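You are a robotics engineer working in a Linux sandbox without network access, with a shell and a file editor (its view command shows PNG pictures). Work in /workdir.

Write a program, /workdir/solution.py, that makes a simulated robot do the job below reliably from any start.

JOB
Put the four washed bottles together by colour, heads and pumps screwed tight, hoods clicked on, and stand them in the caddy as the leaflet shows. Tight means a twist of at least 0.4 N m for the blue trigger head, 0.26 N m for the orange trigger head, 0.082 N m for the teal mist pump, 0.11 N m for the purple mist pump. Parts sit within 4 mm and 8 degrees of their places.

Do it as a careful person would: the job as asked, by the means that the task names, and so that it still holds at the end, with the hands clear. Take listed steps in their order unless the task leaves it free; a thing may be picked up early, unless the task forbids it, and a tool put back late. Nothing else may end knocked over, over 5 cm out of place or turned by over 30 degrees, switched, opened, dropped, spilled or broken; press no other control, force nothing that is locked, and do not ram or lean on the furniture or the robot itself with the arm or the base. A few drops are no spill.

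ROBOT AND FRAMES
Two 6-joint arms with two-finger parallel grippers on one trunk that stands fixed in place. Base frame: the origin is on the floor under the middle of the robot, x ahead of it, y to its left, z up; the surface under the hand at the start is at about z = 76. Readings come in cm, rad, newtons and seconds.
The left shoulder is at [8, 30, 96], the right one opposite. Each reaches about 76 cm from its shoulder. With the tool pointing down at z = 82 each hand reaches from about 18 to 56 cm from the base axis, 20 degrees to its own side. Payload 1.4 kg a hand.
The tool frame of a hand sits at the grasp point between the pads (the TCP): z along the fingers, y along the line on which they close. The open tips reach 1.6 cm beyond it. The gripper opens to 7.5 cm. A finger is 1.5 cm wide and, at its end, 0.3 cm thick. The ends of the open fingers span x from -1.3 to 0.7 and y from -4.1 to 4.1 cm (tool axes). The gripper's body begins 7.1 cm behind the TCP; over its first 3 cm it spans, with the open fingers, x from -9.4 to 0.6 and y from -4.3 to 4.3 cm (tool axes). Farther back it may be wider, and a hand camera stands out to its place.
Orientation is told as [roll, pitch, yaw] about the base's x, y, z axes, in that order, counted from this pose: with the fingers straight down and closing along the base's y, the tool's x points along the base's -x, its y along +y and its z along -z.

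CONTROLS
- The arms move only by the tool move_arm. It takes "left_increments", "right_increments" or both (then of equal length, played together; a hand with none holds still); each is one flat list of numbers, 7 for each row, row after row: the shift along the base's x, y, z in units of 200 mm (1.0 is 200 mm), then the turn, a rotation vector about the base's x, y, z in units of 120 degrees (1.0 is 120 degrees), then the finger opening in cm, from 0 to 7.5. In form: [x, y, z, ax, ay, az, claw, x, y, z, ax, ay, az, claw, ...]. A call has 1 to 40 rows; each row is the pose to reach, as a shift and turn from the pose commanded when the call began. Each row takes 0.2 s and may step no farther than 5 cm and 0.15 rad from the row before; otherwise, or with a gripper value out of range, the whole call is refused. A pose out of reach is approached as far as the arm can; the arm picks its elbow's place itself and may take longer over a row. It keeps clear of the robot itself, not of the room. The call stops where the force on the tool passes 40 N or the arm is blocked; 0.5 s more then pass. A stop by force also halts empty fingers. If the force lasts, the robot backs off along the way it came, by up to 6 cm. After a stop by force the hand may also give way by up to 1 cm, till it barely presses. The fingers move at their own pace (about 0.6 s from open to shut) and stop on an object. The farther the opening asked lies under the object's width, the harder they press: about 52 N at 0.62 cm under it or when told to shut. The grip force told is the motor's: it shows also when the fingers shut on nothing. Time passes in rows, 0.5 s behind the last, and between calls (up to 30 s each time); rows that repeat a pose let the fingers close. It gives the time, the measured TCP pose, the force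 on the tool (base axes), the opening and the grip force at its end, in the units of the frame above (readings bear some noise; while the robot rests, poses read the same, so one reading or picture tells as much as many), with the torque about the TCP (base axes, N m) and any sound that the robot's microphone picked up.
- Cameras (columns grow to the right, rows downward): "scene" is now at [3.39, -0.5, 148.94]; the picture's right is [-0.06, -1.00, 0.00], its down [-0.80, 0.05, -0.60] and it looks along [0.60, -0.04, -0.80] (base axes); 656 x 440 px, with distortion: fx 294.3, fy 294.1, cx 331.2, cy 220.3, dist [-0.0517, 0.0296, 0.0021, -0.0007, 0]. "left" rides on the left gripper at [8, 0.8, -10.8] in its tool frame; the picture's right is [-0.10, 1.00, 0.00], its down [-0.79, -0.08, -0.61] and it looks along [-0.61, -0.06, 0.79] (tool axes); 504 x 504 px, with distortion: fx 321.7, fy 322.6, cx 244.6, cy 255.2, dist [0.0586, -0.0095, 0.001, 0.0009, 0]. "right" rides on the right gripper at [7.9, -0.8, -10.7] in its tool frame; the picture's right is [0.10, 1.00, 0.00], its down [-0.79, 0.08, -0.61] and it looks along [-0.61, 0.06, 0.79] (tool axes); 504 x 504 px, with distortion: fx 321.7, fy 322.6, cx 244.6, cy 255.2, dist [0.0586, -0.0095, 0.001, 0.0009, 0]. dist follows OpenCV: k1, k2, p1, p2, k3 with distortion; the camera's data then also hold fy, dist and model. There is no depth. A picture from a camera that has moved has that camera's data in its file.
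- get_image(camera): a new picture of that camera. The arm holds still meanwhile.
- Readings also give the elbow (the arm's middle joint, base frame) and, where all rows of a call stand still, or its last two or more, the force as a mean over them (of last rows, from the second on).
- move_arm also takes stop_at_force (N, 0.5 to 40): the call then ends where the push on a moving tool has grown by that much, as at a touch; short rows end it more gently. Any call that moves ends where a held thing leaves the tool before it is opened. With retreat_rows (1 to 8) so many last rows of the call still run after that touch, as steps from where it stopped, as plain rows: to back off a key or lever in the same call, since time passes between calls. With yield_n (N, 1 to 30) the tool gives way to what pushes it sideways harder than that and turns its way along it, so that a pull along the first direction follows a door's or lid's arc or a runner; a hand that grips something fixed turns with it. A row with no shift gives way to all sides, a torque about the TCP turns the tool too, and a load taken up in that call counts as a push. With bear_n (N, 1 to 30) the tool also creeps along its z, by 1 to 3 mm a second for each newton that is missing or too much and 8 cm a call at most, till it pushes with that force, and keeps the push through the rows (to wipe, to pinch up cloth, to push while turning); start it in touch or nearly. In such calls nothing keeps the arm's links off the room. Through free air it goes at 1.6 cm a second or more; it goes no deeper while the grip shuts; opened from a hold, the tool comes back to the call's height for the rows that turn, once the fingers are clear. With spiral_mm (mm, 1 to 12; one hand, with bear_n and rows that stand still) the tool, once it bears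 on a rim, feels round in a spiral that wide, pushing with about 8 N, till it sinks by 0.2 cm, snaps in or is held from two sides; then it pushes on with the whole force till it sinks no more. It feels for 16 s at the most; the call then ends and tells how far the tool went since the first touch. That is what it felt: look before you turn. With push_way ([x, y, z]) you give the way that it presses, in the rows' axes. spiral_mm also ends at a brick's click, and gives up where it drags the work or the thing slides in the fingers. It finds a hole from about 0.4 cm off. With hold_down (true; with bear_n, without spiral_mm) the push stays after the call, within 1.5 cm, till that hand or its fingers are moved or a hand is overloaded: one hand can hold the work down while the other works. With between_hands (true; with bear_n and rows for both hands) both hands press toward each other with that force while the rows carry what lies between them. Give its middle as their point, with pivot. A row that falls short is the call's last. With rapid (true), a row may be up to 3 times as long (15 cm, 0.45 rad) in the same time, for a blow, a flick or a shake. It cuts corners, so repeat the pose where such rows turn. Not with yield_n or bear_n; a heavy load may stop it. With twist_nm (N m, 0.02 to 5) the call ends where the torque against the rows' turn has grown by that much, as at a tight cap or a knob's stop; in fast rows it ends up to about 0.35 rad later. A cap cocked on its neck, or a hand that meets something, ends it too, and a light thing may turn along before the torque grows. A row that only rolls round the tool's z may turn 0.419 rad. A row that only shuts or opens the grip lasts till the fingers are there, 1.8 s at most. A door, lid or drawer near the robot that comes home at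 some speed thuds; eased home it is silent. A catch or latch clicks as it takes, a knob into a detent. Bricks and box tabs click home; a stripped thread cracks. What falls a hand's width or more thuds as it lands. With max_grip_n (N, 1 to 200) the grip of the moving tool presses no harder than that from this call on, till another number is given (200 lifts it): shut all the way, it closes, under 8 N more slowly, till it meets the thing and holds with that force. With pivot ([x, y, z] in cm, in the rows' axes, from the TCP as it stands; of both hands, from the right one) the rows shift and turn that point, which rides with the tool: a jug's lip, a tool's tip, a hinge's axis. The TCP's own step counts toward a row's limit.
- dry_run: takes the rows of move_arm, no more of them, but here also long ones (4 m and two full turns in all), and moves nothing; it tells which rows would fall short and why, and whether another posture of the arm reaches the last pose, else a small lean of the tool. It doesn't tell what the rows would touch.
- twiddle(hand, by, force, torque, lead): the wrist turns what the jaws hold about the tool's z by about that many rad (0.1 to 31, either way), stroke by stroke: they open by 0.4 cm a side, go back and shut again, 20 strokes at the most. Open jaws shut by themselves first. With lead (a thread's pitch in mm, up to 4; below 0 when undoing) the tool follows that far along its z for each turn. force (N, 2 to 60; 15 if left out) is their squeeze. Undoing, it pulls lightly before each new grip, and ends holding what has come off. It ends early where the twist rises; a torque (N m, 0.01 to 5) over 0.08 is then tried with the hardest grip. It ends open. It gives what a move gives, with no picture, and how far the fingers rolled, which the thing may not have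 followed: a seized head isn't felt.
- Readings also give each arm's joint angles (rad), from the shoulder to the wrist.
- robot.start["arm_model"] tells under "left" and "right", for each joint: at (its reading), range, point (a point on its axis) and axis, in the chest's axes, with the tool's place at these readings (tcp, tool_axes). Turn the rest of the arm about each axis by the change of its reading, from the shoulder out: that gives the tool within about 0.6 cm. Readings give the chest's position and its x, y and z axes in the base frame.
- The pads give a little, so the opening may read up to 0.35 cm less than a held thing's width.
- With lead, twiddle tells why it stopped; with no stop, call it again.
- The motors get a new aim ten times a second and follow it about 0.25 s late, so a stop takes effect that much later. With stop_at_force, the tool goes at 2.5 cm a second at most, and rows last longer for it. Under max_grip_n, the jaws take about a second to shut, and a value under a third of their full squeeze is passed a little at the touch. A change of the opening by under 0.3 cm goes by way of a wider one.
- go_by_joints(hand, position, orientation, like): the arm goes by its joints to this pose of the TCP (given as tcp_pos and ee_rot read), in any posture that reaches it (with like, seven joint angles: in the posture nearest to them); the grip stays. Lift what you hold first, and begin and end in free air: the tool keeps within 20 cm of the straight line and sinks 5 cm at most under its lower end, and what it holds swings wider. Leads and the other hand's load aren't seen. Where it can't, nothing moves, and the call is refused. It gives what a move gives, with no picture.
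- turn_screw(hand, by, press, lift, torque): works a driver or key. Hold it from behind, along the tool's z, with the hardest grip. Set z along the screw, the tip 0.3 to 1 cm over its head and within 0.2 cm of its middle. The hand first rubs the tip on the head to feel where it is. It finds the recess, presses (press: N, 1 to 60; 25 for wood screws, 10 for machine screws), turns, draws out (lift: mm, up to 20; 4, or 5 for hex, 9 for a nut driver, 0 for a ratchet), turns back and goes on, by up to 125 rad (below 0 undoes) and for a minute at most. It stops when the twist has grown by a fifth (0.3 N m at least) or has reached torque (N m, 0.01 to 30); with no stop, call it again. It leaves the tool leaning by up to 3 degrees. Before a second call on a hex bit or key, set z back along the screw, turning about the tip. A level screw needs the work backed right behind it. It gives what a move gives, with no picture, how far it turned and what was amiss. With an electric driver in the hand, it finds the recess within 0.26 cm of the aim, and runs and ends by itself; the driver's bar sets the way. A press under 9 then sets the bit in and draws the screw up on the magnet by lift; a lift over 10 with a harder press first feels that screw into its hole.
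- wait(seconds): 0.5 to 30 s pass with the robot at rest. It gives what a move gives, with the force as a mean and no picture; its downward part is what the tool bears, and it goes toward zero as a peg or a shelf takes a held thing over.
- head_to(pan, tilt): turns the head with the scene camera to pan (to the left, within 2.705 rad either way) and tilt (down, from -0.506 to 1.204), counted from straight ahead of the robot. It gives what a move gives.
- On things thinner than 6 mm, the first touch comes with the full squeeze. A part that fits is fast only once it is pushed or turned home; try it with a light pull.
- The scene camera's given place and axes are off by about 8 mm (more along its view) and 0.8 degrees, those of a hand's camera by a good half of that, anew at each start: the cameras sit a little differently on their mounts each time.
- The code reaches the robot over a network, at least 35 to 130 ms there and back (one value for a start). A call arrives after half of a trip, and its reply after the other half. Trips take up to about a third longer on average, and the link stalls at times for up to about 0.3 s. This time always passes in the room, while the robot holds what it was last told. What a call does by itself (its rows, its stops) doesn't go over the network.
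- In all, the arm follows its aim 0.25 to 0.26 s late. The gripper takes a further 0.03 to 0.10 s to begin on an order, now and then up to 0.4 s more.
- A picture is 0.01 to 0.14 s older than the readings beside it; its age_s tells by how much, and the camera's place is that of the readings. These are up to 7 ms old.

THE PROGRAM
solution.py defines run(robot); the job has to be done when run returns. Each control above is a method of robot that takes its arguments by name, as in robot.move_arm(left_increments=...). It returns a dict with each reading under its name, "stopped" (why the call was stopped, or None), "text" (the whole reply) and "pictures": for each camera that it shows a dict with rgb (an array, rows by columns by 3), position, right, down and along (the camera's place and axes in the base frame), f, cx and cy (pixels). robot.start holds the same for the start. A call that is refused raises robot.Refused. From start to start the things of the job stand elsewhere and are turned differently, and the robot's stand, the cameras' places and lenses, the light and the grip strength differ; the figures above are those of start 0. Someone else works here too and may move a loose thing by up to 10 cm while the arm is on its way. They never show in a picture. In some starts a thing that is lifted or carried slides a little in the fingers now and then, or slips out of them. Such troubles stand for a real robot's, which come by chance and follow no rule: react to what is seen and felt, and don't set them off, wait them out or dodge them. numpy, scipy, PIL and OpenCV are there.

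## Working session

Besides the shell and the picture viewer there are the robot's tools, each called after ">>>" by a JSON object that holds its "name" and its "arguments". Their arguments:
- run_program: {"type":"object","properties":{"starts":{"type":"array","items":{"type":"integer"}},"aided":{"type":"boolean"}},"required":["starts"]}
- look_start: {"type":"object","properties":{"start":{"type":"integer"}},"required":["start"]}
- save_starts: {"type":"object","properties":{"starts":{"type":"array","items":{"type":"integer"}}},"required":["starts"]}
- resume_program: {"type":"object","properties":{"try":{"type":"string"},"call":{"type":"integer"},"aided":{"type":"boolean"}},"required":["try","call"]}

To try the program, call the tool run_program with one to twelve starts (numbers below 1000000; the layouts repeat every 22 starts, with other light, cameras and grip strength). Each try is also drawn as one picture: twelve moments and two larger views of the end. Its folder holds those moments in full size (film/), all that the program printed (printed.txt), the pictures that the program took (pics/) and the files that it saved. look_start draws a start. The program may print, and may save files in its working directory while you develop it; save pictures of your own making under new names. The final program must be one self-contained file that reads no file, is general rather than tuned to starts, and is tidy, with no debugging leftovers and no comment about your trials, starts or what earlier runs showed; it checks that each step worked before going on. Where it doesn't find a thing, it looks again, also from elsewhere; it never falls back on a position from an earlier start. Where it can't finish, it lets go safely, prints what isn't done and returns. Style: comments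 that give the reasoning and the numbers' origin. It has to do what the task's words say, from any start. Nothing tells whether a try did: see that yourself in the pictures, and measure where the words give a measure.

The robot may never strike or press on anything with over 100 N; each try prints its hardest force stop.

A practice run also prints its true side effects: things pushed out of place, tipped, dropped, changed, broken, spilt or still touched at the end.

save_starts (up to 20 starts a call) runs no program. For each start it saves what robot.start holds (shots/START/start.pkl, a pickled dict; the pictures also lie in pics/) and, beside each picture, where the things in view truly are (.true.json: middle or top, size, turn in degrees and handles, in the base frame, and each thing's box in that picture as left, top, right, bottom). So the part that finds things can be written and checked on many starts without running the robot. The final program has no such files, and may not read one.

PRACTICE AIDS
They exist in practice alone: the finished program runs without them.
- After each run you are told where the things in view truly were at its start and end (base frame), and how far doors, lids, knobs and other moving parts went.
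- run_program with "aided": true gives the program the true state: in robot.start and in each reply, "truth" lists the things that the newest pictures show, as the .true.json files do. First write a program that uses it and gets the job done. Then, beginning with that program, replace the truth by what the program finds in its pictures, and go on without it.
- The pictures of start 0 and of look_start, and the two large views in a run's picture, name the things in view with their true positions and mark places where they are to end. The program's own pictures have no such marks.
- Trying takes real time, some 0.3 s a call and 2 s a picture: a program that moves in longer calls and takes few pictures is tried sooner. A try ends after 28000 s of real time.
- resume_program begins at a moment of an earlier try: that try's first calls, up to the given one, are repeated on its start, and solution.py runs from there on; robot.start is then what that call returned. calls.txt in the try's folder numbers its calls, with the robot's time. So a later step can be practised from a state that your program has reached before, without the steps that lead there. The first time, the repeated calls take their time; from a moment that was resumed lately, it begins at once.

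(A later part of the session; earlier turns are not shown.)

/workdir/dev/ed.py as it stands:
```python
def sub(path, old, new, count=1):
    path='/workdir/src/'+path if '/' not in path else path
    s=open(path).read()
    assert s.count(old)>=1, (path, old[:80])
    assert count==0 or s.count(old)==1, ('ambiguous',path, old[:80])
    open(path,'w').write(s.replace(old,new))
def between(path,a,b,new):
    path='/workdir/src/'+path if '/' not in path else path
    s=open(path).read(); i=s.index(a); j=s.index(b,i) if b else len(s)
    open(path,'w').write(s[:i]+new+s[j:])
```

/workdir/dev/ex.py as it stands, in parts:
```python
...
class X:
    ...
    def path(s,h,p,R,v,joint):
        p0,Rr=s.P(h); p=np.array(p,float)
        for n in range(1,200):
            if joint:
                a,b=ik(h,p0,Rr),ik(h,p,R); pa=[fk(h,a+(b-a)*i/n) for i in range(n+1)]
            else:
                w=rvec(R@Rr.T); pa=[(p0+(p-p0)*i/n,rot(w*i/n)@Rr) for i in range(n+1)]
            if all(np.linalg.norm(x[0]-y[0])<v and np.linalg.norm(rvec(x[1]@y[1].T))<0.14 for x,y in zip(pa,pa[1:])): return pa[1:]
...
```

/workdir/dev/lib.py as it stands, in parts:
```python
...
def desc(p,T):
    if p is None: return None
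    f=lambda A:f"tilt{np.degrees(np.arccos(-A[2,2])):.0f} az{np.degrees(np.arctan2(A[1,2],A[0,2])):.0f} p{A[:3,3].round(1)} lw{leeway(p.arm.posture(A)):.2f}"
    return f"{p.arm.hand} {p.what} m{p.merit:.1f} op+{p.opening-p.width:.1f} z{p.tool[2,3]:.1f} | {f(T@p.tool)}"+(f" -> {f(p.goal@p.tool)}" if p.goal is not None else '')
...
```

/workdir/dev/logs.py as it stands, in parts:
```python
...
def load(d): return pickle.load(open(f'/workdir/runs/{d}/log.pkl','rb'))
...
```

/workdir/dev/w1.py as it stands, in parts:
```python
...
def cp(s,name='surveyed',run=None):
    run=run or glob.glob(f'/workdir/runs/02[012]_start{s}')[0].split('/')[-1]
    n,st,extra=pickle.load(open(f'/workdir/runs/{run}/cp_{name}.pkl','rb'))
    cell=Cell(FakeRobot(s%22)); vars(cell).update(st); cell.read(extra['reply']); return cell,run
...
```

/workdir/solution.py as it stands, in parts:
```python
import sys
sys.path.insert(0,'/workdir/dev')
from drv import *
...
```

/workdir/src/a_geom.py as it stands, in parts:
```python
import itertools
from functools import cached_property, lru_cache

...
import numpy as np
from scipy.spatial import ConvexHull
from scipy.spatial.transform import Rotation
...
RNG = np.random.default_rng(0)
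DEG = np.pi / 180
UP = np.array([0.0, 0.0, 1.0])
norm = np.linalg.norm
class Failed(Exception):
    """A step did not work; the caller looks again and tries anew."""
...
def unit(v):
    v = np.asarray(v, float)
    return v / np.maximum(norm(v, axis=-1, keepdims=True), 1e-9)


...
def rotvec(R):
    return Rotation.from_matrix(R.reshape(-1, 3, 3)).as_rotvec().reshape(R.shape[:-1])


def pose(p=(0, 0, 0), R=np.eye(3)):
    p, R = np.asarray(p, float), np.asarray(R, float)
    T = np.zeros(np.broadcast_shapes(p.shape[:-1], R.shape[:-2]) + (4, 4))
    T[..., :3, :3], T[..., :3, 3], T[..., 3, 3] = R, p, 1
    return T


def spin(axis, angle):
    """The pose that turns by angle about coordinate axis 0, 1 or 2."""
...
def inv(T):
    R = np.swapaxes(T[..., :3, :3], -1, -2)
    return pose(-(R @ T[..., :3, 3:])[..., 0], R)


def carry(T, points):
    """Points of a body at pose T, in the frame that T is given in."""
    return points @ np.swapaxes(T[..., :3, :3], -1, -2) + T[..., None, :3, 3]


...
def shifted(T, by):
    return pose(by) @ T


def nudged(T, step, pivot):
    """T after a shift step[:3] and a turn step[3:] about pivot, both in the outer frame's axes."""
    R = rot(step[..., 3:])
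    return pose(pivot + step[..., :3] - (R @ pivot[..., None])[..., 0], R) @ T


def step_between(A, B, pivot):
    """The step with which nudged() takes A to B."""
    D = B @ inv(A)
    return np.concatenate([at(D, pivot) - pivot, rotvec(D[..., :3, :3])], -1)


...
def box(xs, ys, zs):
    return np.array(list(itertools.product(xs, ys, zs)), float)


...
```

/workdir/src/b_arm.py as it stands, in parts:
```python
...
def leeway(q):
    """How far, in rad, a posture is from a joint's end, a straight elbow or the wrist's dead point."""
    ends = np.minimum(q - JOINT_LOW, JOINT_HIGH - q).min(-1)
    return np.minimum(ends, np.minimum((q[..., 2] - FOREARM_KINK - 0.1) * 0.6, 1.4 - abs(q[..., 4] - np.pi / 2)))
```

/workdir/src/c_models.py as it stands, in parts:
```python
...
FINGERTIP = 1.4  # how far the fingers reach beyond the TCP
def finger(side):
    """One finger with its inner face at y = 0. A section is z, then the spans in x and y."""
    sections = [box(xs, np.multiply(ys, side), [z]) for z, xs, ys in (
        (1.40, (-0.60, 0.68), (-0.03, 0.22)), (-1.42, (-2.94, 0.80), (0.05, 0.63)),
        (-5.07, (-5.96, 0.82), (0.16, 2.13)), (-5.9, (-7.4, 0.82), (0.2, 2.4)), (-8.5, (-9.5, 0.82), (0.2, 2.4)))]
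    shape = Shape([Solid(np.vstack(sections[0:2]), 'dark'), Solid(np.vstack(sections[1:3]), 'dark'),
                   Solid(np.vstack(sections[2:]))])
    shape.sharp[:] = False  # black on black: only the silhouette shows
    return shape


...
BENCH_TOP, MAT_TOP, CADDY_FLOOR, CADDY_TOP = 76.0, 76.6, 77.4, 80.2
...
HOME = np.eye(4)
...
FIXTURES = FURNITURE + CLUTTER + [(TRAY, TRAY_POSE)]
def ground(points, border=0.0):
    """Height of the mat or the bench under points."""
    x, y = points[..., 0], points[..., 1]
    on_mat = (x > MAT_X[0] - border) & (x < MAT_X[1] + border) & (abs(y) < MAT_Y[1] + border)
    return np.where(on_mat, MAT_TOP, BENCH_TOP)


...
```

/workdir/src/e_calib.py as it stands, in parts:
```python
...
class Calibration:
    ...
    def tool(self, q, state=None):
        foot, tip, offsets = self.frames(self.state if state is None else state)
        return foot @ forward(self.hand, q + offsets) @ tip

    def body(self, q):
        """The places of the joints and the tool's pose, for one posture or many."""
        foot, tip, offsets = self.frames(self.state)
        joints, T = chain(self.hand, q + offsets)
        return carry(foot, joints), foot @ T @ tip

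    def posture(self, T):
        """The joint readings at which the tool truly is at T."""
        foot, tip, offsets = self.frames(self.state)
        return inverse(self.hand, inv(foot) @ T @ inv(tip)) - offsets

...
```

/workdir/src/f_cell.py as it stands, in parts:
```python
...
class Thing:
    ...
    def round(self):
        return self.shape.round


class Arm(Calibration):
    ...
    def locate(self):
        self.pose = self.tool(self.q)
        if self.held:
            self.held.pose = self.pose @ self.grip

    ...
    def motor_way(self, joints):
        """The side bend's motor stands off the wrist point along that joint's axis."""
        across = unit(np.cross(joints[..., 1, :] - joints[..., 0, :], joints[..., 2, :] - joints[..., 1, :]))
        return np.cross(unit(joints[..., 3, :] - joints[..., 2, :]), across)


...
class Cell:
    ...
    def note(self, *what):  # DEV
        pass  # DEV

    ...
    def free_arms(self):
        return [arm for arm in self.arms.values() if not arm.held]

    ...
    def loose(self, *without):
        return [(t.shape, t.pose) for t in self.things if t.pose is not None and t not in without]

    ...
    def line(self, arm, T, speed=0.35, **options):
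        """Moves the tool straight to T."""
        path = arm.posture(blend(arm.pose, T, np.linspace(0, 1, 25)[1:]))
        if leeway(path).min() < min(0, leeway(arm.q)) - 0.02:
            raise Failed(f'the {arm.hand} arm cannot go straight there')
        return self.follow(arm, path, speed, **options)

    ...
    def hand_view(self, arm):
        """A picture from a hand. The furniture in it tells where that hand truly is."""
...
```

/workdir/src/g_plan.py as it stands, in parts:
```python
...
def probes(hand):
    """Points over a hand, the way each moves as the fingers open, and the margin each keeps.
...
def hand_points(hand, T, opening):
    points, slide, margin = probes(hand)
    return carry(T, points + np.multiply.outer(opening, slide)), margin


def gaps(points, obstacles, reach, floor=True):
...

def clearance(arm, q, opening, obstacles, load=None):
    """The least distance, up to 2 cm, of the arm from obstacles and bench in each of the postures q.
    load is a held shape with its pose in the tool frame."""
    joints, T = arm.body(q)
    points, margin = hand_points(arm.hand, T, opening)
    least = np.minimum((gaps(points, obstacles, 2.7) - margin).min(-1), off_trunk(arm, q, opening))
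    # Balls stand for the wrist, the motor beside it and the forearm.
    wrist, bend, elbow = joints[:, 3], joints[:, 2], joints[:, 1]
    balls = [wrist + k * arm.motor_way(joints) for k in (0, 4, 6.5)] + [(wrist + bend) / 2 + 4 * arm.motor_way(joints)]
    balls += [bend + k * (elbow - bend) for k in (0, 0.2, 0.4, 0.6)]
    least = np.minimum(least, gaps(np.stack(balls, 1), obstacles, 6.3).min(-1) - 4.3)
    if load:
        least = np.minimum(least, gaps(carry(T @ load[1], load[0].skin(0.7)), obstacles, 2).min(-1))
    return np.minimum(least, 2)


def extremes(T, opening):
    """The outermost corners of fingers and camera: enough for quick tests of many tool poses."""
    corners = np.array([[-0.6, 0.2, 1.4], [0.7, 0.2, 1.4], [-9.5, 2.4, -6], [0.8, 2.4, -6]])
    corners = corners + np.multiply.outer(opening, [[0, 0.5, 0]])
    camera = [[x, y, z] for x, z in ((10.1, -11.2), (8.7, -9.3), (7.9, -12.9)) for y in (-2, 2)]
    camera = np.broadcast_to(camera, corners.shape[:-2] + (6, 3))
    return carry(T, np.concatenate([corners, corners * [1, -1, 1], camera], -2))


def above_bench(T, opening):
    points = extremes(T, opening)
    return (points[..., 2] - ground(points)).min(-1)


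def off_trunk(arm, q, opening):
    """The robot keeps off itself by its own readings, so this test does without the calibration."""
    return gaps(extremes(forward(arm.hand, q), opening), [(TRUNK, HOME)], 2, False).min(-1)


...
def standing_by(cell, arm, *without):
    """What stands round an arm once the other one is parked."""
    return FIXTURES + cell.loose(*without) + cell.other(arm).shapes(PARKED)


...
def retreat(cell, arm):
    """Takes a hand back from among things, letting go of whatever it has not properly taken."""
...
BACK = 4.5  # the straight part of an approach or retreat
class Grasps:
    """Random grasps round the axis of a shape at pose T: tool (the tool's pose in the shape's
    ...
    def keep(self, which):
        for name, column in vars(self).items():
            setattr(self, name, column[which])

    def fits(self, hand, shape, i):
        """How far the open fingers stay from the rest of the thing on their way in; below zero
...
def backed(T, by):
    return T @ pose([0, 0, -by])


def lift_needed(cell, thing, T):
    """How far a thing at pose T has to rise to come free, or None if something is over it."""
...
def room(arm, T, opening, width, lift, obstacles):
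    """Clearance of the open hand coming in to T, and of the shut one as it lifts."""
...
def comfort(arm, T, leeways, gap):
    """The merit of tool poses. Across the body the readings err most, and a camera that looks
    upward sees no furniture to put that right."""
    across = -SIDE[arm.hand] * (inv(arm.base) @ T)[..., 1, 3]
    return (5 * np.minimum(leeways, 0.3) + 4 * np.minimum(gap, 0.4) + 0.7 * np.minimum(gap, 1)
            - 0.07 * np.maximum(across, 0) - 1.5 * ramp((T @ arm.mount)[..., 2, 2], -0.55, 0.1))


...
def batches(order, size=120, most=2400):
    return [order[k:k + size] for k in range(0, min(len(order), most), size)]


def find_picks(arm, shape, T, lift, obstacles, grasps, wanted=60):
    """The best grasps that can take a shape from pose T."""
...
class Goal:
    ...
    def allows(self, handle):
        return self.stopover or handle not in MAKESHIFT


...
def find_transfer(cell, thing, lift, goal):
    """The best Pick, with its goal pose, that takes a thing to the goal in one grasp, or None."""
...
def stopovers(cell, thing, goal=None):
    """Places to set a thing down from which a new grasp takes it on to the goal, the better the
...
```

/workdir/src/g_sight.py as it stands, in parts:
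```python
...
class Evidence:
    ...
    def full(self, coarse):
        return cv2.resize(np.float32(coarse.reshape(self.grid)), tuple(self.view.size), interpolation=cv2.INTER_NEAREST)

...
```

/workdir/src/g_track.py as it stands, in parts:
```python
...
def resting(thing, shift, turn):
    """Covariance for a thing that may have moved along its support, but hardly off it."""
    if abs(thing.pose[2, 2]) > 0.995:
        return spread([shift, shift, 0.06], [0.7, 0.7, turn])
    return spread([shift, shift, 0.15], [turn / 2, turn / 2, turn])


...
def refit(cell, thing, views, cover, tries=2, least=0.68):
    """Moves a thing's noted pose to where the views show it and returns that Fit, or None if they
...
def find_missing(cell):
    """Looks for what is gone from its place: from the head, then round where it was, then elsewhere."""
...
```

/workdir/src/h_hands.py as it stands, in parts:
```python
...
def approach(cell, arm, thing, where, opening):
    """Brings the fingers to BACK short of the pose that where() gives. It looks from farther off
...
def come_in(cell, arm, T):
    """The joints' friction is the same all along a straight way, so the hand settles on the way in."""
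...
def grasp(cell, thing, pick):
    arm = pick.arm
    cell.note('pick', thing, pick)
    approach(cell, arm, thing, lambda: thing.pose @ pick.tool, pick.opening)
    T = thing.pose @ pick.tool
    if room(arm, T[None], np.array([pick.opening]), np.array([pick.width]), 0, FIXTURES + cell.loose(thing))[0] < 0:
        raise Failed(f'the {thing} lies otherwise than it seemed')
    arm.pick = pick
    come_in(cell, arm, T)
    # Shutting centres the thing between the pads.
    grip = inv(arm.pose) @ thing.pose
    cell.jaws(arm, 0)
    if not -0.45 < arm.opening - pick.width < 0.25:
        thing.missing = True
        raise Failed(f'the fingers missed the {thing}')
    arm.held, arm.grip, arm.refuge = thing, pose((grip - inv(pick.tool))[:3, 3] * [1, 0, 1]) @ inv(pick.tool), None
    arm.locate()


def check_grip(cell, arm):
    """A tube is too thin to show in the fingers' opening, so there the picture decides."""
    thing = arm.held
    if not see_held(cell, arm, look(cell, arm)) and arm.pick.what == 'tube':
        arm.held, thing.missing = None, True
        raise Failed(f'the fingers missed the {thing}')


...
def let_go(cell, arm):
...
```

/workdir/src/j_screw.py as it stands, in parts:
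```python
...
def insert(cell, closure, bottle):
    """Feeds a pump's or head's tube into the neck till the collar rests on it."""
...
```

```bash
cd /workdir; cat src/d_view.py src/e_calib.py; cat dev/fs.py dev/sm.sh
```

```text
# ---------------------------------------------------------------------------------------------
# Pictures, and fitting a shape's outline to them
# ---------------------------------------------------------------------------------------------

def camera_pose(picture):
    u, _, v = np.linalg.svd(np.c_[picture['right'], picture['down'], picture['along']])
    return pose(picture['position'], u @ v)


def sample(image, uv):
    """Bilinear values of an image at a 2-D array of pixel places."""
    return cv2.remap(image, uv.astype(np.float32), None, cv2.INTER_LINEAR, borderMode=cv2.BORDER_REPLICATE)


def lookup(image, uv):
    """Nearest values of an image at any array of pixel places; the border counts for all beyond."""
    u = np.clip(uv[..., 0] + 0.5, 0, image.shape[1] - 1).astype(np.int32)
    v = np.clip(uv[..., 1] + 0.5, 0, image.shape[0] - 1).astype(np.int32)
    return image[v, u]


def chroma(rgb):
    """Red against green, blue against both, and brightness; as logarithms, so shade hardly tells."""
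    r, g, b = np.moveaxis(np.log(rgb + 12), -1, 0)
    return np.stack([r - g, b - (r + g) / 2, (r + g + b) / 3], -1)


def ramp(x, low, high):
    return np.clip((x - low) / (high - low), 0, 1)


# The mat is the reference against each camera's colour cast; white lies this far from it. Round
# white, each colour has its hue and the saturation at which it parts from tray, rack and mat.
WHITE = np.float32([-0.12, 0.19, 0])
HUES = {'teal': (158, 0.2), 'blue': (113, 0.28), 'purple': (66, 0.18), 'orange': (-50, 0.45)}


class View:
    """An undistorted picture with its camera's pose."""

    def __init__(self, picture, camera):
        self.pose, self.f = camera, picture['f']
        self.centre = np.array([picture['cx'], picture['cy']])
        lens = np.array([[self.f, 0, picture['cx']], [0, picture['fy'], picture['cy']], [0, 0, 1]])
        ideal = lens.copy()
        ideal[1, 1] = self.f
        self.size = np.array(picture['rgb'].shape[1::-1])
        maps = cv2.initUndistortRectifyMap(lens, np.array(picture['dist'], float), None, ideal,
                                           tuple(self.size), cv2.CV_32FC1)
        self.rgb = cv2.remap(np.float32(picture['rgb']), *maps, cv2.INTER_LINEAR, borderMode=cv2.BORDER_REPLICATE)
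        # Logarithms make an edge equally strong in light and in shade. Colour counts more than
        # brightness, since shadows change only the latter.
        r, g, b = cv2.split(np.log(cv2.GaussianBlur(self.rgb, (0, 0), 0.7) + 30))
        self.tones = cv2.merge([(r + g + b) / 3, 1.3 * (r - g), 1.3 * (b - (r + g) / 2)])
        # A patch of pure black is no part of the room, and its border is no edge.
        self.lit = cv2.erode(np.uint8(cv2.blur(self.rgb.max(2), (9, 9)) > 2.5), np.ones((21, 21))) > 0
        self.robot, self.cache = [], {}  # robot: (shape, pose in the camera's frame) of what it saw of itself

    def project(self, points):
        local = carry(inv(self.pose), points)
        depth = np.maximum(local[..., 2], 1e-3)
        return local[..., :2] / depth[..., None] * self.f + self.centre, depth

    def rays(self, uv):
        return np.c_[(uv - self.centre) / self.f, np.ones(len(uv))] @ self.pose[:3, :3].T

    def shows(self, points, blockers, border=4):
        """Which points lie in the picture with nothing in front of them."""
        uv, depth = self.project(points)
        seen = (depth > 2) & (uv > border).all(1) & (uv < self.size - border).all(1) & lookup(self.lit, uv)
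        eye = self.pose[:3, 3]
        for shape, T, grow in blockers + [(s, self.pose @ T, grow) for s, T, grow in self.robot]:
            i = np.flatnonzero(seen)
            seen[i] = shape.entry(T, eye, points[i] - eye, grow) > 1
        return seen

    def find_mat(self, blockers, otherwise):
        """The mat's chroma in this picture, if enough of it shows."""
        points = box(np.arange(-16, 13, 1.5), np.arange(-37, 38, 1.5), [MAT_TOP])
        points = points[self.shows(points, blockers)]
        self.mat = np.median(chroma(lookup(self.rgb, self.project(points)[0])), 0) if len(points) > 60 else otherwise
        return self.mat

    @cached_property
    def tints(self):
        return np.float32(chroma(cv2.GaussianBlur(self.rgb, (0, 0), 0.8)) - self.mat - WHITE)

    def paint(self, colour):
        """How surely each pixel has that colour, from 0 to 1."""
        if colour not in self.cache:
            (x, y, light), (hue, least) = cv2.split(self.tints), HUES[colour]
            self.cache[colour] = (ramp(abs(wrap(np.arctan2(y, x) - hue * DEG)), 30 * DEG, 17 * DEG)
                                  * ramp(np.hypot(x, y), least - 0.06, least + 0.06) * ramp(light, -1.7, -1.4))
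        return self.cache[colour]

    def edge_field(self, blur):
        """Thinned edges as complex numbers of twice their normal's angle, blurred. Matched with an
        outline's direction it is about 1 on an edge and averages out in print and other clutter."""
        if 'edges' not in self.cache:
            gx, gy = (cv2.Sobel(self.tones, cv2.CV_32F, *d, scale=1 / 8) for d in ((1, 0), (0, 1)))
            field = np.dstack([(gx * gx - gy * gy).sum(2), 2 * (gx * gy).sum(2)])
            power = cv2.magnitude(field[..., 0], field[..., 1]) + 1e-9
            strength = np.sqrt(power)
            ridge = np.clip((strength - 0.75 * cv2.blur(strength, (7, 7))) / (strength + 0.02), 0, 1)
            self.cache['edges'] = field * (ridge / power)[..., None]
        if blur not in self.cache:
            field = cv2.GaussianBlur(self.cache['edges'], (0, 0), blur) * (1.6 * blur)
            field /= np.maximum(1, cv2.magnitude(field[..., 0], field[..., 1]))[..., None]
            field[[0, -1]] = field[:, [0, -1]] = 0
            self.cache[blur] = field[..., 0] + 1j * field[..., 1]
        return self.cache[blur]


class Trace:
    """The visible outline of some shapes in one view, and how it moves when they take a step."""

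    def __init__(self, view, parts, pivot, blockers, pixels):
        self.view, eye, found = view, view.pose[:3, 3], []
        for shape, T in parts:
            points, along, out, paints = shape.outline(at(inv(T), eye), pixels / view.f)
            found.append((carry(T, points), along @ T[:3, :3].T, out @ T[:3, :3].T, paints))
        points, along, out, paints = map(np.concatenate, zip(*found))
        seen = view.shows(points, [(s, T, -0.03) for s, T in parts] + blockers)
        self.share = seen.mean() if len(seen) else 0
        self.points, self.along, out, self.paints = points[seen], along[seen], out[seen], paints[seen]
        self.uv, depth = view.project(self.points)
        R = view.pose[:3, :3].T
        lens = (view.f * R[:2] - (self.uv - view.centre)[:, :, None] * R[2]) / depth[:, None, None]
        self.motion = np.concatenate([lens, np.cross((self.points - pivot)[:, None], lens)], 2)
        normal = unit((lens @ self.along[..., None])[:, ::-1, 0] * [1, -1])
        self.normal = normal * np.where(np.sum(normal * (lens @ out[..., None])[..., 0], 1) < 0, -1, 1)[:, None]
        self.slope = (self.normal[:, None] @ self.motion)[:, 0]

    def match(self, steps, blur):
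        """Summed edge support for each of many trial steps."""
        uv = self.uv + (steps @ self.motion.reshape(-1, 6).T).reshape(len(steps), -1, 2)
        way = (self.normal[:, 0] - 1j * self.normal[:, 1]).astype(np.complex64) ** 2
        return (lookup(self.view.edge_field(blur), uv) @ way).real

    def profiles(self, reach):
        """Edge likelihood along each point's normal, in half pixels."""
        offsets = np.arange(-reach - 0.5, reach + 0.6, 0.5)
        uv = self.uv[:, None] + offsets[:, None] * self.normal[:, None]
        aside = 1.2 * self.normal[:, None, ::-1] * [1, -1]
        tones = sum(sample(self.view.tones, uv + k * aside) for k in (-1, 0, 1)) / 3
        change = norm(tones[:, 2:] - tones[:, :-2], axis=2)
        crest = (change / cv2.dilate(change, np.ones((1, 9))).clip(1e-6)) ** 4
        return offsets[1:-1], crest * change ** 2 / (change ** 2 + 0.03 ** 2)


class Fit:
    """Moves parts (shapes with poses) as one body till their outline lies on the views' edges.

    cover is the covariance of the first guess, as a step about pivot. A wide one starts with a
    random search on blurred edges; the last stages settle to a fraction of a pixel. The results
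    are move (the rigid correction), weight (its inverse covariance from the pictures alone),
    count (outline points in view) and support (the share of them that found an edge).
    """

    def __init__(self, views, parts, pivot, cover, blockers=(), pixels=5):
        self.views, self.parts, self.pivot, self.pixels = views, parts, pivot, pixels
        self.blockers, self.prior = list(blockers), np.linalg.inv(cover)
        self.move, self.weight, self.count, self.support = np.eye(4), np.zeros((6, 6)), 0, 0.0
        if self.trace():
            self.search(cover)
        for widths in ((3, 2, 1.5), (1.5, 1, 0.8, 0.8)):
            if self.trace():
                self.settle(widths)

    def trace(self):
        self.step = step_between(np.eye(4), self.move, self.pivot)
        self.here = at(self.move, self.pivot)
        parts = [(shape, self.move @ T) for shape, T in self.parts]
        self.traces = [Trace(v, parts, self.here, self.blockers, self.pixels) for v in self.views]
        self.traces = [t for t in self.traces if len(t.uv) > 5]
        self.count = sum(len(t.uv) for t in self.traces)
        return self.count > 10

    def search(self, cover):
        slope = np.vstack([t.slope for t in self.traces])
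        mean = np.zeros(6)
        for _ in range(8):
            pixels = np.sqrt(np.mean(np.sum(slope @ cover * slope, 1)))
            if pixels < 1.3:
                break
            blur = 8 if pixels > 16 else 4 if pixels > 6 else 2
            steps = mean + RNG.normal(size=(400, 6)) @ np.linalg.cholesky(cover).T
            steps[0] = mean
            # Neighbouring points err together, so the whole outline counts as 150 witnesses at most.
            score = sum(t.match(steps, blur) for t in self.traces) * min(1, 150 / self.count)
            best = steps[np.argsort(0.5 * np.sum(steps @ self.prior * steps, 1) - score)[:20]]
            mean, cover = (best[0] + best[:8].mean(0)) / 2, 0.6 * np.cov(best.T) + 0.15 * cover
        self.move = nudged(self.move, mean, self.here)

    def settle(self, widths):
        offsets, likely = zip(*(t.profiles(2.5 * widths[0] + 1) for t in self.traces))
        offsets, likely = offsets[0], np.vstack(likely)
        slope, step = np.vstack([t.slope for t in self.traces]), np.zeros(6)
        for width in np.repeat(widths, 2):
            pull = likely * np.exp(-0.5 * ((offsets - (slope @ step)[:, None]) / width) ** 2)
            total = pull.sum(1) + 1e-9
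            trust = (total / (total + 0.6)) ** 2 * min(1, 150 / self.count) / width ** 2
            self.weight = slope.T * trust @ slope
            step = np.linalg.solve(self.weight + self.prior,
                                   slope.T @ (trust * (pull @ offsets) / total) - self.prior @ self.step)
        self.found = total > 0.7
        self.support = self.found.mean()
        self.move = nudged(self.move, step, self.here)


# ---------------------------------------------------------------------------------------------
# Where a hand truly is. The readings are off by degrees, mostly as if each joint's zero were
# wrong, so a Kalman filter learns those offsets from every picture that shows the furniture.
# ---------------------------------------------------------------------------------------------

class Calibration:
    """The state: joint offsets, a step of the arm's foot, a step of the tool, and the joints'
    play, which is forgotten as they move on. The spreads are those seen over many postures."""

    PLAY = 0.13 * DEG

    def __init__(self, hand, base):
        self.hand, self.base, self.mount = hand, base, MOUNT[hand]
        self.state, self.last = np.zeros(24), np.zeros(6)
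        self.cover = np.diag(np.r_[[1.4 * DEG] * 4, [2 * DEG] * 2, [1.1] * 3, [0.5 * DEG] * 3,
                                   [0.06] * 3, [0.25 * DEG] * 3, [self.PLAY] * 6] ** 2)
        # Whatever the offsets, the fingertips are read nearly right in the middle of the workspace.
        q = inverse(hand, pose([40, 25 * SIDE[hand], 88]) @ TOOL_DOWN)
        self.learn(q, self.tool(q), np.linalg.inv(spread([0.9, 0.9, 0.6], 30)), self.tool(q)[:3, 3])

    def frames(self, state):
        return nudged(self.base, state[6:12], at(self.base, [40, 15 * SIDE[self.hand], 90])), \
            nudged(HOME, state[12:18], np.zeros(3)), state[:6] + state[18:]

    def tool(self, q, state=None):
        foot, tip, offsets = self.frames(self.state if state is None else state)
        return foot @ forward(self.hand, q + offsets) @ tip

    def body(self, q):
        """The places of the joints and the tool's pose, for one posture or many."""
        foot, tip, offsets = self.frames(self.state)
        joints, T = chain(self.hand, q + offsets)
        return carry(foot, joints), foot @ T @ tip

    def posture(self, T):
        """The joint readings at which the tool truly is at T."""
        foot, tip, offsets = self.frames(self.state)
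        return inverse(self.hand, inv(foot) @ T @ inv(tip)) - offsets

    def moved_to(self, q):
        keep = np.r_[np.ones(18), np.exp(-abs(q - self.last) / 0.15)]
        self.state, self.last = self.state * keep, q
        self.cover = self.cover * np.outer(keep, keep) + np.diag((1 - keep ** 2) * self.PLAY ** 2)

    def slope(self, q, pivot):
        T = self.tool(q)
        trials = np.array([self.tool(q, self.state + 1e-4 * e) for e in np.eye(24)])
        return step_between(T, trials, pivot).T / 1e-4

    def doubt(self, q, pivot):
        """Covariance of the tool's pose, as a step about pivot."""
        slope = self.slope(q, pivot)
        return slope @ self.cover @ slope.T

    def learn(self, q, T, weight, pivot):
        slope = self.slope(q, pivot)
        gain = self.cover @ slope.T @ np.linalg.inv(weight @ slope @ self.cover @ slope.T + np.eye(6)) @ weight
        self.state = self.state + gain @ step_between(self.tool(q), T, pivot)
        self.cover = self.cover - gain @ slope @ self.cover
        self.cover = (self.cover + self.cover.T) / 2
# condensed log: steps, picks, failures and doubtful fits
import sys,re,glob
import numpy as np
def errs(l):
    m=re.search(r'TRUE err\[([^\]]*)\]',l); return np.array(m.group(1).split(),float) if m else np.zeros(3)
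run=sys.argv[1]; a=int(sys.argv[2]) if len(sys.argv)>2 else 0; b=int(sys.argv[3]) if len(sys.argv)>3 else 99999; n=0; last=''
for l in open(f'/workdir/runs/{run}/log.txt'):
    m=re.match(r' #(\d+)',l)
    if m: n=int(m.group(1))
    if not a<=n<=b: continue
    l=l.rstrip(); out=None
    if re.match(r'  fit\d',l):
        sup=float(re.search(r'sup([\d.]+)',l).group(1))
        if sup<.8 or np.linalg.norm(errs(l)[:2])>.45: out=re.sub(r' +',' ',re.sub(r' r\[.*?\]','',l))
    elif m:
        if 'STOP' in l and 'torque grew' not in l: out='STOP '+l.split('STOP')[1][:90]
        elif 'heard' in l: out=re.search(r"heard[^']*",l).group(0)
    elif not re.match(r'   (cpu|twist)|CHECK',l) and ' search ' not in l: out=re.sub(r' +',' ',l)
    if out and out!=last: print(n,out[:170]); last=out
#!/bin/bash
# summary of runs: steps, failures, stops
for d in /workdir/runs/$1*; do echo "== $(basename $d) $(grep -c . $d/log.txt) lines; $(grep -oE '^ #[0-9]+ t[0-9.]+' $d/log.txt | tail -1) $(grep -E '^cpu' $d/log.txt)"
grep -E "FAILED|MISSING|Traceback|Error|STOP (?!the torque)${2:+|$2}" $d/log.txt | cut -c1-${3:-200}; grep STOP $d/log.txt | grep -v "torque grew" | sed -E 's/^ (#[0-9]+) .*STOP/  \1 STOP/' | cut -c1-160; tail -1 $d/printed.txt; done
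```

```bash
cd /workdir; cat > /tmp/e3.py <<'E'
import sys; sys.path.insert(0,'/workdir/dev')
from ed import *
sub('c_models.py',"(1.40, (-0.60, 0.68)","(FINGERTIP, (-0.60, 0.68)")
between('g_plan.py',"def clearance(arm","def extremes(",'''def limb_clearance(arm, q, opening, obstacles):
    """Balls stand for the wrist, the motor beside it and the forearm."""
    joints = arm.body(q)[0]
    wrist, bend, elbow, way = joints[:, 3], joints[:, 2], joints[:, 1], arm.motor_way(joints)
    balls = [wrist + k * way for k in (0, 4, 6.5)] + [(wrist + bend) / 2 + 4 * way]
    balls += [bend + k * (elbow - bend) for k in (0, 0.2, 0.4, 0.6)]
    return np.minimum(gaps(np.stack(balls, 1), obstacles, 6.3).min(-1) - 4.3, off_trunk(arm, q, opening))


def clearance(arm, q, opening, obstacles, load=None):
    """The least distance, up to 2 cm, of the arm from obstacles and bench in each of the postures q.
    load is a held shape with its pose in the tool frame."""
    T = arm.tool(q)
    points, margin = hand_points(arm.hand, T, opening)
    least = np.minimum((gaps(points, obstacles, 2.7) - margin).min(-1), limb_clearance(arm, q, opening, obstacles))
    if load:
        least = np.minimum(least, gaps(carry(T @ load[1], load[0].skin(0.7)), obstacles, 2).min(-1))
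    return least


''')
sub('a_geom.py',"import itertools\n","import copy\nimport heapq\nimport itertools\n")
sub('a_geom.py',"from scipy.spatial import ConvexHull","from scipy.spatial import ConvexHull, KDTree")
sub('a_geom.py',"    return np.array(list(itertools.product(xs, ys, zs)), float)","    return np.stack(np.meshgrid(xs, ys, zs, indexing='ij'), -1).reshape(-1, 3).astype(float)")
E
python /tmp/e3.py
cat > src/i_shift.py <<'E'


# ---------------------------------------------------------------------------------------------
# Getting a thing out from under a rack or out of a corner. If the fingers can get hold of it, a
# random tree finds a way out for both. If not, shut fingertips push it toward where they can;
# a push is foreseen only roughly, so the robot looks and plans anew after each.
# ---------------------------------------------------------------------------------------------

class Field:
    """The distance from some shapes on a grid, for quick tests of very many poses."""

    STEP, REACH = 0.2, 1.8

    def __init__(self, shapes, low, high, floor):
        x, y, z = axes = [np.arange(a, b, self.STEP) for a, b in zip(low, high)]
        self.shapes, self.scale = shapes, pose(self.STEP / 2 - np.array(low))[:3] / self.STEP
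        self.values = np.full((len(x), len(y), len(z)), self.REACH, np.float16)
        for along, sheet in zip(x, self.values) if floor else ():
            sheet[:] = np.minimum(z - ground(box([along], y, [0]), 0.2)[:, None], self.REACH)
        for solid, T in ((solid, T) for shape, T in shapes for solid in shape.solids):
            i, j, k = (slice(*np.searchsorted(axis, (c.min() - self.REACH, c.max() + self.REACH)))
                       for axis, c in zip(axes, carry(T, solid.corners).T))
            points = carry(inv(T), box([0], y[j], z[k]))
            for along, sheet in zip(x[i], self.values[i, j, k]):
                sheet[:] = np.minimum(sheet, solid.gap(points + along * T[0, :3]).reshape(sheet.shape))

    def at(self, T, points, slide=0.0, opening=0.0):
        """The distance of each of a body's points, for each of its poses T. See probes for the rest."""
        rows = self.scale @ T
        rows = np.float32(np.concatenate([rows, rows[..., 1:2] * np.reshape(opening, (-1, 1, 1))], 2))
        columns = np.float32(np.c_[points, np.ones(len(points)), np.zeros(len(points)) + slide].T)
        index = 0
        for axis, size in enumerate(self.values.shape):
            index = index * size + (rows[:, axis] @ columns).clip(0, size - 1).astype(np.int32)
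        return np.float32(self.values.ravel()[index])

    def hand(self, arm, T, opening, least, backs=(0,)):
        """The hand's clearance at tool poses T and backed off from them. Once it is under least,
        it is not worked out further."""
        points, slide, margin = probes(arm.hand)
        found, opening = np.full(len(T), 9.0), np.zeros(len(T)) + opening
        for part, back in itertools.product((np.s_[::31], np.s_[::6], np.s_[1::2]), backs):
            for i in batches(np.flatnonzero(found > least), 1000, len(T)):
                values = self.at(backed(T[i], back), points[part], slide[part, 1], opening[i])
                found[i] = np.minimum(found[i], (values - margin[part]).min(1))
        return found

    def arm(self, arm, T, opening, least, backs=(0,)):
        """The same for the whole arm, and below zero out of its reach."""
        found, opening = self.hand(arm, T, opening, least, backs), np.zeros(len(T)) + opening
        for back in {backs[0], backs[-1]}:
            for i in batches(np.flatnonzero(found > least), 5000, len(T)):
                q = arm.posture(backed(T[i], back))
                found[i] = np.minimum(found[i], np.where(leeway(q) > 0.07, limb_clearance(arm, q, opening[i], self.shapes), -1))
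        return found

    def contact(self, frame, T, points):
        """With this field at frame and a body at poses T: the depth and place of the body's deepest
        point, and the level way out there, which is short on a surface that faces up or down."""
        values = self.at(inv(frame) @ T, points)
        place = carry(T, points[values.argmin(1), None])[:, 0]
        around = self.at(inv(frame) @ pose(place), 0.3 * np.array([[1, 0, 0], [0, 1, 0], [-1, 0, 0], [0, -1, 0]]))
        return -values.min(1), place, (around[:, :2] - around[:, 2:]) / 0.6

    def shelter(self):
        """A like field of how far a point has to go sideways till it is free to rise."""
        field, covered = copy.copy(self), np.zeros(self.values.shape[:2], bool)
        field.values = np.zeros_like(self.values)
        for k in reversed(range(self.values.shape[2])):
            covered |= (self.values[..., k] < 0.9) & (k * self.STEP > 2.5)  # the mat itself covers nothing
            field.values[..., k] = cv2.distanceTransform(np.uint8(covered), cv2.DIST_L2, 3) * self.STEP
        return field


WAY_IN = (0, 1.5, 3, BACK)


def find_way_out(field, thing, picks, margin):
    """One of an arm's picks, and tool poses that take it with the thing out into the open; or None."""
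    arm, skin, shelter = picks[0].arm, thing.shape.skin(0.5), field.shelter()
    grips, widths = inv(np.array([p.tool for p in picks])), np.array([p.width for p in picks])

    def rooms(T, k):
        return np.c_[field.arm(arm, T, widths[k], 0), field.at(T @ grips[k], skin).min(1)]

    def passes(A, B, k):
        """Which straight moves keep the margin, or at least gain on what they start with."""
        steps, good, before = step_between(A, B, A[:, :3, 3]), np.ones(len(A), bool), rooms(A, k)
        lengths = norm(steps[:, :3], axis=1) + 10 * norm(steps[:, 3:], axis=1)
        for part in np.linspace(1, 0, int(lengths.max() / 0.6) + 2)[:-1]:
            i = np.flatnonzero(good)
            need = np.minimum(margin, before[i] + 0.1 * (part * lengths[i, None] - 1))
            good[i] = (rooms(nudged(A[i], part * steps[i], A[i, :3, 3]), k[i]) >= need).all(1)
        return good

    def still_in(T, k):
        depths = np.c_[shelter.at(T @ grips[k], skin), shelter.at(T, probes(arm.hand)[0][::4])]
        return depths.max(1) + 8 * depths.mean(1) + np.maximum(0.9 - rooms(T, k), 0).sum(1)

    T, k, parent = thing.pose @ inv(grips), np.arange(len(picks)), np.full(len(picks), -1)
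    handicap = 0.5 * (picks[0].merit - np.array([p.merit for p in picks]))
    costs = still_in(T, k) + handicap
    for _ in range(70):
        # A node that was tried grows dearer, so that the tree also spreads out of dead ends.
        i = np.argsort(costs + RNG.exponential(1, len(costs)))[:40]
        costs[i] += 1
        i = np.repeat(i, 12)
        turns = RNG.normal(size=(len(i), 3)) * RNG.choice([[0, 0, 0], [0, 0, 0], [0, 0, 0.25], [0.12] * 3], len(i))
        shifts = unit(RNG.normal(size=(len(i), 3)) * [1, 1, 0.7]) * RNG.uniform(1, 3.5, (len(i), 1))
        new = nudged(T[i], np.c_[shifts, turns], T[i, :3, 3])
        good = passes(T[i], new, k[i])
        i, new = i[good], new[good]
        left = still_in(new, k[i])
        T, k, parent, costs = np.r_[T, new], np.r_[k, k[i]], np.r_[parent, i], np.r_[costs, left + handicap[k[i]]]
        if (left == 0).any():
            break
    else:
        return None
    trail = [len(T) - len(new) + np.argmin(handicap[k[i]] + 99 * (left > 0))]
    while parent[trail[0]] >= 0:
        trail.insert(0, parent[trail[0]])
    # Shortcuts: from each pose on to the last one that it reaches straight.
    way, n = [], 0
    while n < len(trail) - 1:
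        later = trail[n + 1:]
        n += 1 + np.flatnonzero(passes(T[[trail[n]] * len(later)], T[later], k[later])).max(initial=0)
        way.append(T[trail[n]])
    return picks[k[trail[0]]], way


def draw_out(cell, thing, pick, way):
    arm, planned = pick.arm, thing.pose @ pick.tool
    grasp(cell, thing, pick)
    # The way is one past the furniture, so it shifts with the hand but does not turn with it.
    trail = [arm.pose]
    for T in way:
        stopped = cell.line(arm, pose(T[:3, 3] - planned[:3, 3] + trail[0][:3, 3],
                                      T[:3, :3] @ planned[:3, :3].T @ trail[0][:3, :3]), 0.25, stop_at_force=20)
        if stopped:
            for back in reversed(trail):
                cell.line(arm, back, 0.25, stop_at_force=25)
            let_go(cell, arm)
            raise Failed(f'the {thing} is caught on something')
        trail.append(arm.pose)
    check_grip(cell, arm)


def fingertip_poses(field, arm, spot):
    """Tool poses with the shut fingertips low round a spot, to which the hand can come in, and
    their merits. Tight places are found by varying the poses that fit near by."""
    count = 30000
    tips = spot + RNG.normal(0, 7, (count, 3))
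    tips[:, 2] = ground(tips) + RNG.uniform(0.45, 2.8, count)
    around, tilt, roll = RNG.uniform(0, [2 * np.pi, 65 * DEG, 2 * np.pi], (count, 3)).T
    T = pose(tips) @ spin(2, around) @ spin(1, tilt) @ spin(2, roll) @ TOOL_DOWN
    for _ in range(5):
        tips = T[:, :3, 3] - ground(T[:, :3, 3])[:, None] * UP
        T, tips = backed(T[tips[:, 2] < 2.8], FINGERTIP), tips[tips[:, 2] < 2.8]
        gap = field.arm(arm, T, 0, 0.3, WAY_IN)
        merits = comfort(arm, T, leeway(arm.posture(T)), gap - 0.2)
        best = np.argsort(-merits - 99 * (gap > 0.3))[:np.sum(gap > 0.3)]
        # One for each small cell and side that the fingers come from.
        cells = np.c_[tips[best] // [1, 1, 0.8], T[best, :2, 2] > 0]
        best = best[np.unique(cells, axis=0, return_index=True)[1]]
        found, T = (T[best], merits[best]), backed(T[best], -FINGERTIP)
        if len(T):
            again = T[np.argsort(norm(T[:, :3, 3] - spot, axis=1) * RNG.random(len(T)))[np.arange(count) % min(len(T), 2000)]]
            T = np.r_[T, nudged(again, RNG.normal(size=(count, 6)) * [0.8, 0.8, 0.4, 0.12, 0.12, 0.2], again[:, :3, 3])]
    return found


def give_way(shape, T, depth, place, normal, stroke, friction):
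    """Poses of a thing on the mat after a contact has moved it out by depth. It slides as if it
    rested on a ring of 2.5 cm; the contact sticks to the stroke as far as friction allows."""
    radius, middle, normal = 2.5, at(T, shape.centre), unit(normal)
    lever, along = (place - middle)[:, 1::-1] * [-1, 1] / radius, normal[:, ::-1] * [-1, 1]
    sticking = stroke - lever * (np.sum(lever * stroke, 1) / (1 + np.sum(lever ** 2, 1)))[:, None]
    slant = np.sum(sticking * along, 1) / np.maximum(np.sum(sticking * normal, 1), 1e-3)
    force = normal + along * np.clip(slant, -friction, friction)[:, None]
    moment = np.sum(lever * force, 1)
    size = np.clip(depth, 0, 0.5) / np.maximum(1 + moment * np.sum(lever * normal, 1), 0.5)
    return nudged(T, size[:, None] * np.c_[force, np.zeros((len(T), 3)), moment / radius], middle)


def foresee(field, own, shape, start, arm, tools, ways):
    """Rows of what level strokes from tools along ways may lead to: which stroke, how far it goes,
    how near the hand came to anything, and the pose that a thing at start is then in."""
    points = probes(arm.hand)[0]
    tips, skin, found = points[points[:, 2] > -4][::3], shape.skin(0.7), []
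    i, T, gap = np.arange(len(tools)), np.tile(start, (len(tools), 1, 1)), np.full(len(tools), 2.0)
    for step in range(1, 28):
        if not len(i):
            break
        hand = shifted(tools[i], 0.3 * step * ways[i])
        for _ in range(2):
            # A touch counts only if it would still happen with the hand a little higher.
            depth, place, normal = own.contact(T, shifted(hand, 0.3 * UP), tips)
            T = give_way(shape, T, depth, place, -normal, ways[i, :2], 0.5)
            T = give_way(shape, T, *field.contact(HOME, shifted(T, 0.4 * UP), skin), ways[i, :2], 0)
        # It ends where the thing jams, or the fingers would ride up on it.
        going = (own.contact(T, hand, tips)[0] < 0.35) & ((depth < 0) | (norm(normal, axis=1) > 0.6))
        if step % 3 == 0:
            gap = np.minimum(gap, field.arm(arm, hand, 0, 0.3))
            going &= gap > 0.3
            found += [(k, 0.3 * step, g, A) for k, g, A in zip(i[going], gap[going], T[going])]
        i, T, gap = i[going], T[going], gap[going]
    return found


def find_push(field, thing, arms):
    """The first of the fewest pushes that bring a thing to where it can be grasped: the arm, the
    tool's pose, its stroke and the thing's pose after that. None if no push helps."""
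    shape, own = thing.shape, Field([(thing.shape, HOME)], thing.shape.low - 2, thing.shape.high + 2, False)
    grasps = Grasps(shape, thing.pose, 8000)
    grasps.keep((above_bench(thing.pose @ grasps.tool, grasps.opening) > 0.3) & (grasps.opening - grasps.width > 0.8))
    grasps.keep(np.argsort(-grasps.merit - RNG.uniform(0, 4, len(grasps.tool)))[:500])
    grasps.keep(grasps.fits('left', shape, slice(None)) > 0.25)

    def graspable(poses, count):
        k = RNG.integers(len(grasps.tool), size=len(poses) * count)
        tools = np.repeat(poses, count, 0) @ grasps.tool[k]
        return sum(field.arm(arm, tools, grasps.opening[k], 0.25, WAY_IN) > 0.25 for arm in arms).reshape(-1, count).mean(1)

    def places(poses):
        """x, y and the turn from the present pose, as a point on a circle of 4 cm."""
        return np.c_[at(poses, shape.centre)[:, :2], 4 * (poses @ inv(thing.pose))[:, :2, 0]]

    targets = nudged(thing.pose, RNG.normal(size=(6000, 6)) * [7, 7, 0, 0, 0, 1.5], thing.middle)
    targets = targets[field.at(shifted(targets, 0.4 * UP), shape.skin(1.0)).min(1) > 0]
    targets = targets[graspable(targets, 12) > 0]
    if not len(targets):
        return None
    targets, pools = KDTree(places(targets)), {arm: fingertip_poses(field, arm, thing.middle) for arm in arms}
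    queue, seen, count = [(0, 0, 0, thing.pose, None)], set(), itertools.count(1)
    best = targets.query(places(thing.pose[None]))[0][0] - 0.3, None
    for _ in range(60):
        if not queue:
            break
        _, _, spent, start, first = heapq.heappop(queue)
        results = []
        for arm, (tools, merits) in pools.items():
            near = own.hand(arm, inv(start) @ tools, 0, 0.35, WAY_IN)
            i = np.flatnonzero((near > 0.35) & (own.at(inv(start) @ tools, FINGERTIP * UP[None])[:, 0] < 1.7))
            i = i[RNG.integers(len(i), size=1500 if first is None else 500)] if len(i) else i
            ways = at(spin(2, RNG.uniform(0, 2 * np.pi, len(i))), [1, 0, 0])
            meets = own.at(inv(start) @ shifted(tools[i], 1.5 * ways), FINGERTIP * UP[None])[:, 0] < 0.6
            i, ways = i[meets], ways[meets]
            results += [(spent + 2.5 + 0.05 * far - 0.3 * merits[i[k]] - min(gap, 0.8), (arm, tools[i[k]], far * ways[k], T))
                        for k, far, gap, T in foresee(field, own, shape, start, arm, tools[i], ways)]
        if not results:
            continue
        costs, poses = np.array([r[0] for r in results]), np.array([r[1][3] for r in results])
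        left = targets.query(places(poses))[0]
        order = np.argsort(costs + left)
        order = order[np.sort(np.unique(places(poses[order]) // 0.8, axis=0, return_index=True)[1])]
        shares = graspable(poses[order[:80]], 120)
        if shares.max() > 0.02:
            return first or results[order[np.argmax(np.log(shares + 1e-6) - costs[order[:80]])]][1]
        for j in order:
            key = tuple(places(poses[j:j + 1])[0] // 1.5)
            if key not in seen:
                seen.add(key)
                heapq.heappush(queue, (left[j] + costs[j], next(count), costs[j] + 1.5, poses[j], first or results[j][1]))
                best = min(best, (left[j], first or results[j][1]), key=lambda b: b[0])
    return best[1]


def push(cell, thing, arm, T, stroke, outcome):
    cell.note('text', 'PUSH', thing, arm.hand, T[:3, 3], T[:3, 2], stroke, outcome[:3, 3], outcome[:3, 2])
    approach(cell, arm, thing, lambda: T, 0)
    if room(arm, T[None], np.zeros(1), np.zeros(1), 0, FIXTURES + cell.loose())[0] < 0:
        raise Failed(f'the {thing} lies otherwise than it seemed')
    come_in(cell, arm, T)
    thing.pose, thing.missing, thing.inspected = outcome, True, False
    cell.line(arm, shifted(T, stroke), stop_at_force=15)
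    cell.line(arm, T, stop_at_force=20)
    retreat(cell, arm)
    refit(cell, thing, [cell.hand_view(arm)], resting(thing, 0.8, 10), 6, 0.86)
    find_missing(cell)
    if thing.missing:
        raise Failed(f'the {thing} is lost')


def work_free(cell, thing):
    """One move toward freeing a thing that no grasp can lift straight up."""
    if (lift_needed(cell, thing, thing.pose) or 0) > 3:
        raise Failed(f'no grasp reaches the {thing}')
    x, y, _ = thing.middle
    field = Field(FIXTURES + cell.loose(thing), (x - 32, y - 32, BENCH_TOP - 0.5), (x + 32, y + 32, 102), True)
    choices = []
    for arm in cell.free_arms():
        grasps = Grasps(thing.shape, thing.pose, 100000)
        grasps.keep(field.arm(arm, thing.pose @ grasps.tool, grasps.opening, 0.12, WAY_IN) > 0.12)
        choices += filter(None, [find_picks(arm, thing.shape, thing.pose, 0, standing_by(cell, arm, thing), grasps)[:12]])
    for margin, picks in itertools.product((0.6, 0.25), sorted(choices, key=lambda picks: -picks[0].merit)):
        found = find_way_out(field, thing, picks, margin)
        if found:
            return draw_out(cell, thing, *found)
    found = find_push(field, thing, cell.free_arms())
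    if not found:
        raise Failed(f'neither a grasp nor a push frees the {thing}')
    push(cell, thing, *found)
E
cat > dev/w5.py <<'E'
# offline: free every thing that has no route
from w1 import *
import lib
def fix(cell):
    for t in cell.things: t.missing=False
    for a in cell.arms.values(): a.pick=a.refuge=None; a.q=PARKED.copy(); a.locate()
    cell.wary=False; cell.heard=''
    return cell
class Done(Exception): pass
T0=[0]
def fake_draw(cell,thing,pick,way):
    print('   DRAW',desc(pick,thing.pose),'way',[(T[:3,3]-(thing.pose@pick.tool)[:3,3]).round(1).tolist()+[round(np.degrees(norm(rotvec(T[:3,:3]@(thing.pose@pick.tool)[:3,:3].T))))] for T in way],f'{time.time()-T0[0]:.0f}s'); raise Done
def fake_push(cell,thing,arm,T,stroke,out):
    d=out@inv(thing.pose)
    print('   PUSH',arm.hand,'tip',at(T,[0,0,1.4]).round(1),'z',T[:3,2],'stroke',stroke[:2].round(1),'->',at(out,thing.shape.centre).round(1),f'turn{np.degrees(np.arctan2(d[1,0],d[0,0])):.0f}',f'{time.time()-T0[0]:.0f}s')
    thing.pose=out
lib.draw_out,lib.push=fake_draw,fake_push
if __name__=='__main__':
  for a in sys.argv[1:]:
    s,*cs=a.split(':'); cell=fix(cp(int(s))[0])
    for t in cell.things:
        if t.standing or cs and t.colour[0] not in cs[0]: continue
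        for k in range(7):
            T0[0]=time.time()
            lift=lift_needed(cell,t,t.pose)
            if lift and find_transfer(cell,t,lift,stopovers(cell,t)):
                if k: print('   free')
                break
            if not k: print(s,t,t.middle.round(1),t.pose[:3,2],flush=True)
            try: work_free(cell,t)
            except Done: break
            except Failed as e: print('   FAILED',e,f'{time.time()-T0[0]:.0f}s'); break
E
cd dev; time python w5.py 0:o 2:b 2>&1 | tail -20
```

```text
   FAILED neither a grasp nor a push frees the orange head 12s
2 blue head [ 10.  -11.1  78.1] [ 0.18  0.97 -0.18]
Traceback (most recent call last):
  File "/workdir/dev/w5.py", line 30, in <module>
    try: work_free(cell,t)
         ~~~~~~~~~^^^^^^^^
  File "/workdir/src/i_shift.py", line 296, in work_free
    found = find_way_out(field, thing, picks, margin)
  File "/workdir/src/i_shift.py", line 111, in find_way_out
    good = passes(T[i], new, k[i])
  File "/workdir/src/i_shift.py", line 88, in passes
    steps, good, before = step_between(A, B, A[:, :3, 3]), np.ones(len(A), bool), rooms(A, k)
                          ~~~~~~~~~~~~^^^^^^^^^^^^^^^^^^^
  File "/workdir/src/a_geom.py", line 85, in step_between
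    return np.concatenate([at(D, pivot) - pivot, rotvec(D[..., :3, :3])], -1)
                           ~~^^^^^^^^^^
  File "/workdir/src/a_geom.py", line 69, in at
    return T[..., :3, :3] @ np.asarray(point, float) + T[..., :3, 3]
           ~~~~~~~~~~~~~~~^~~~~~~~~~~~~~~~~~~~~~~~~~
ValueError: matmul: Input operand 1 has a mismatch in its core dimension 0, with gufunc signature (n?,k),(k,m?)->(n?,m?) (size 144 is different from 3)
real	0m53.968s
user	0m51.524s
sys	0m2.027s
```

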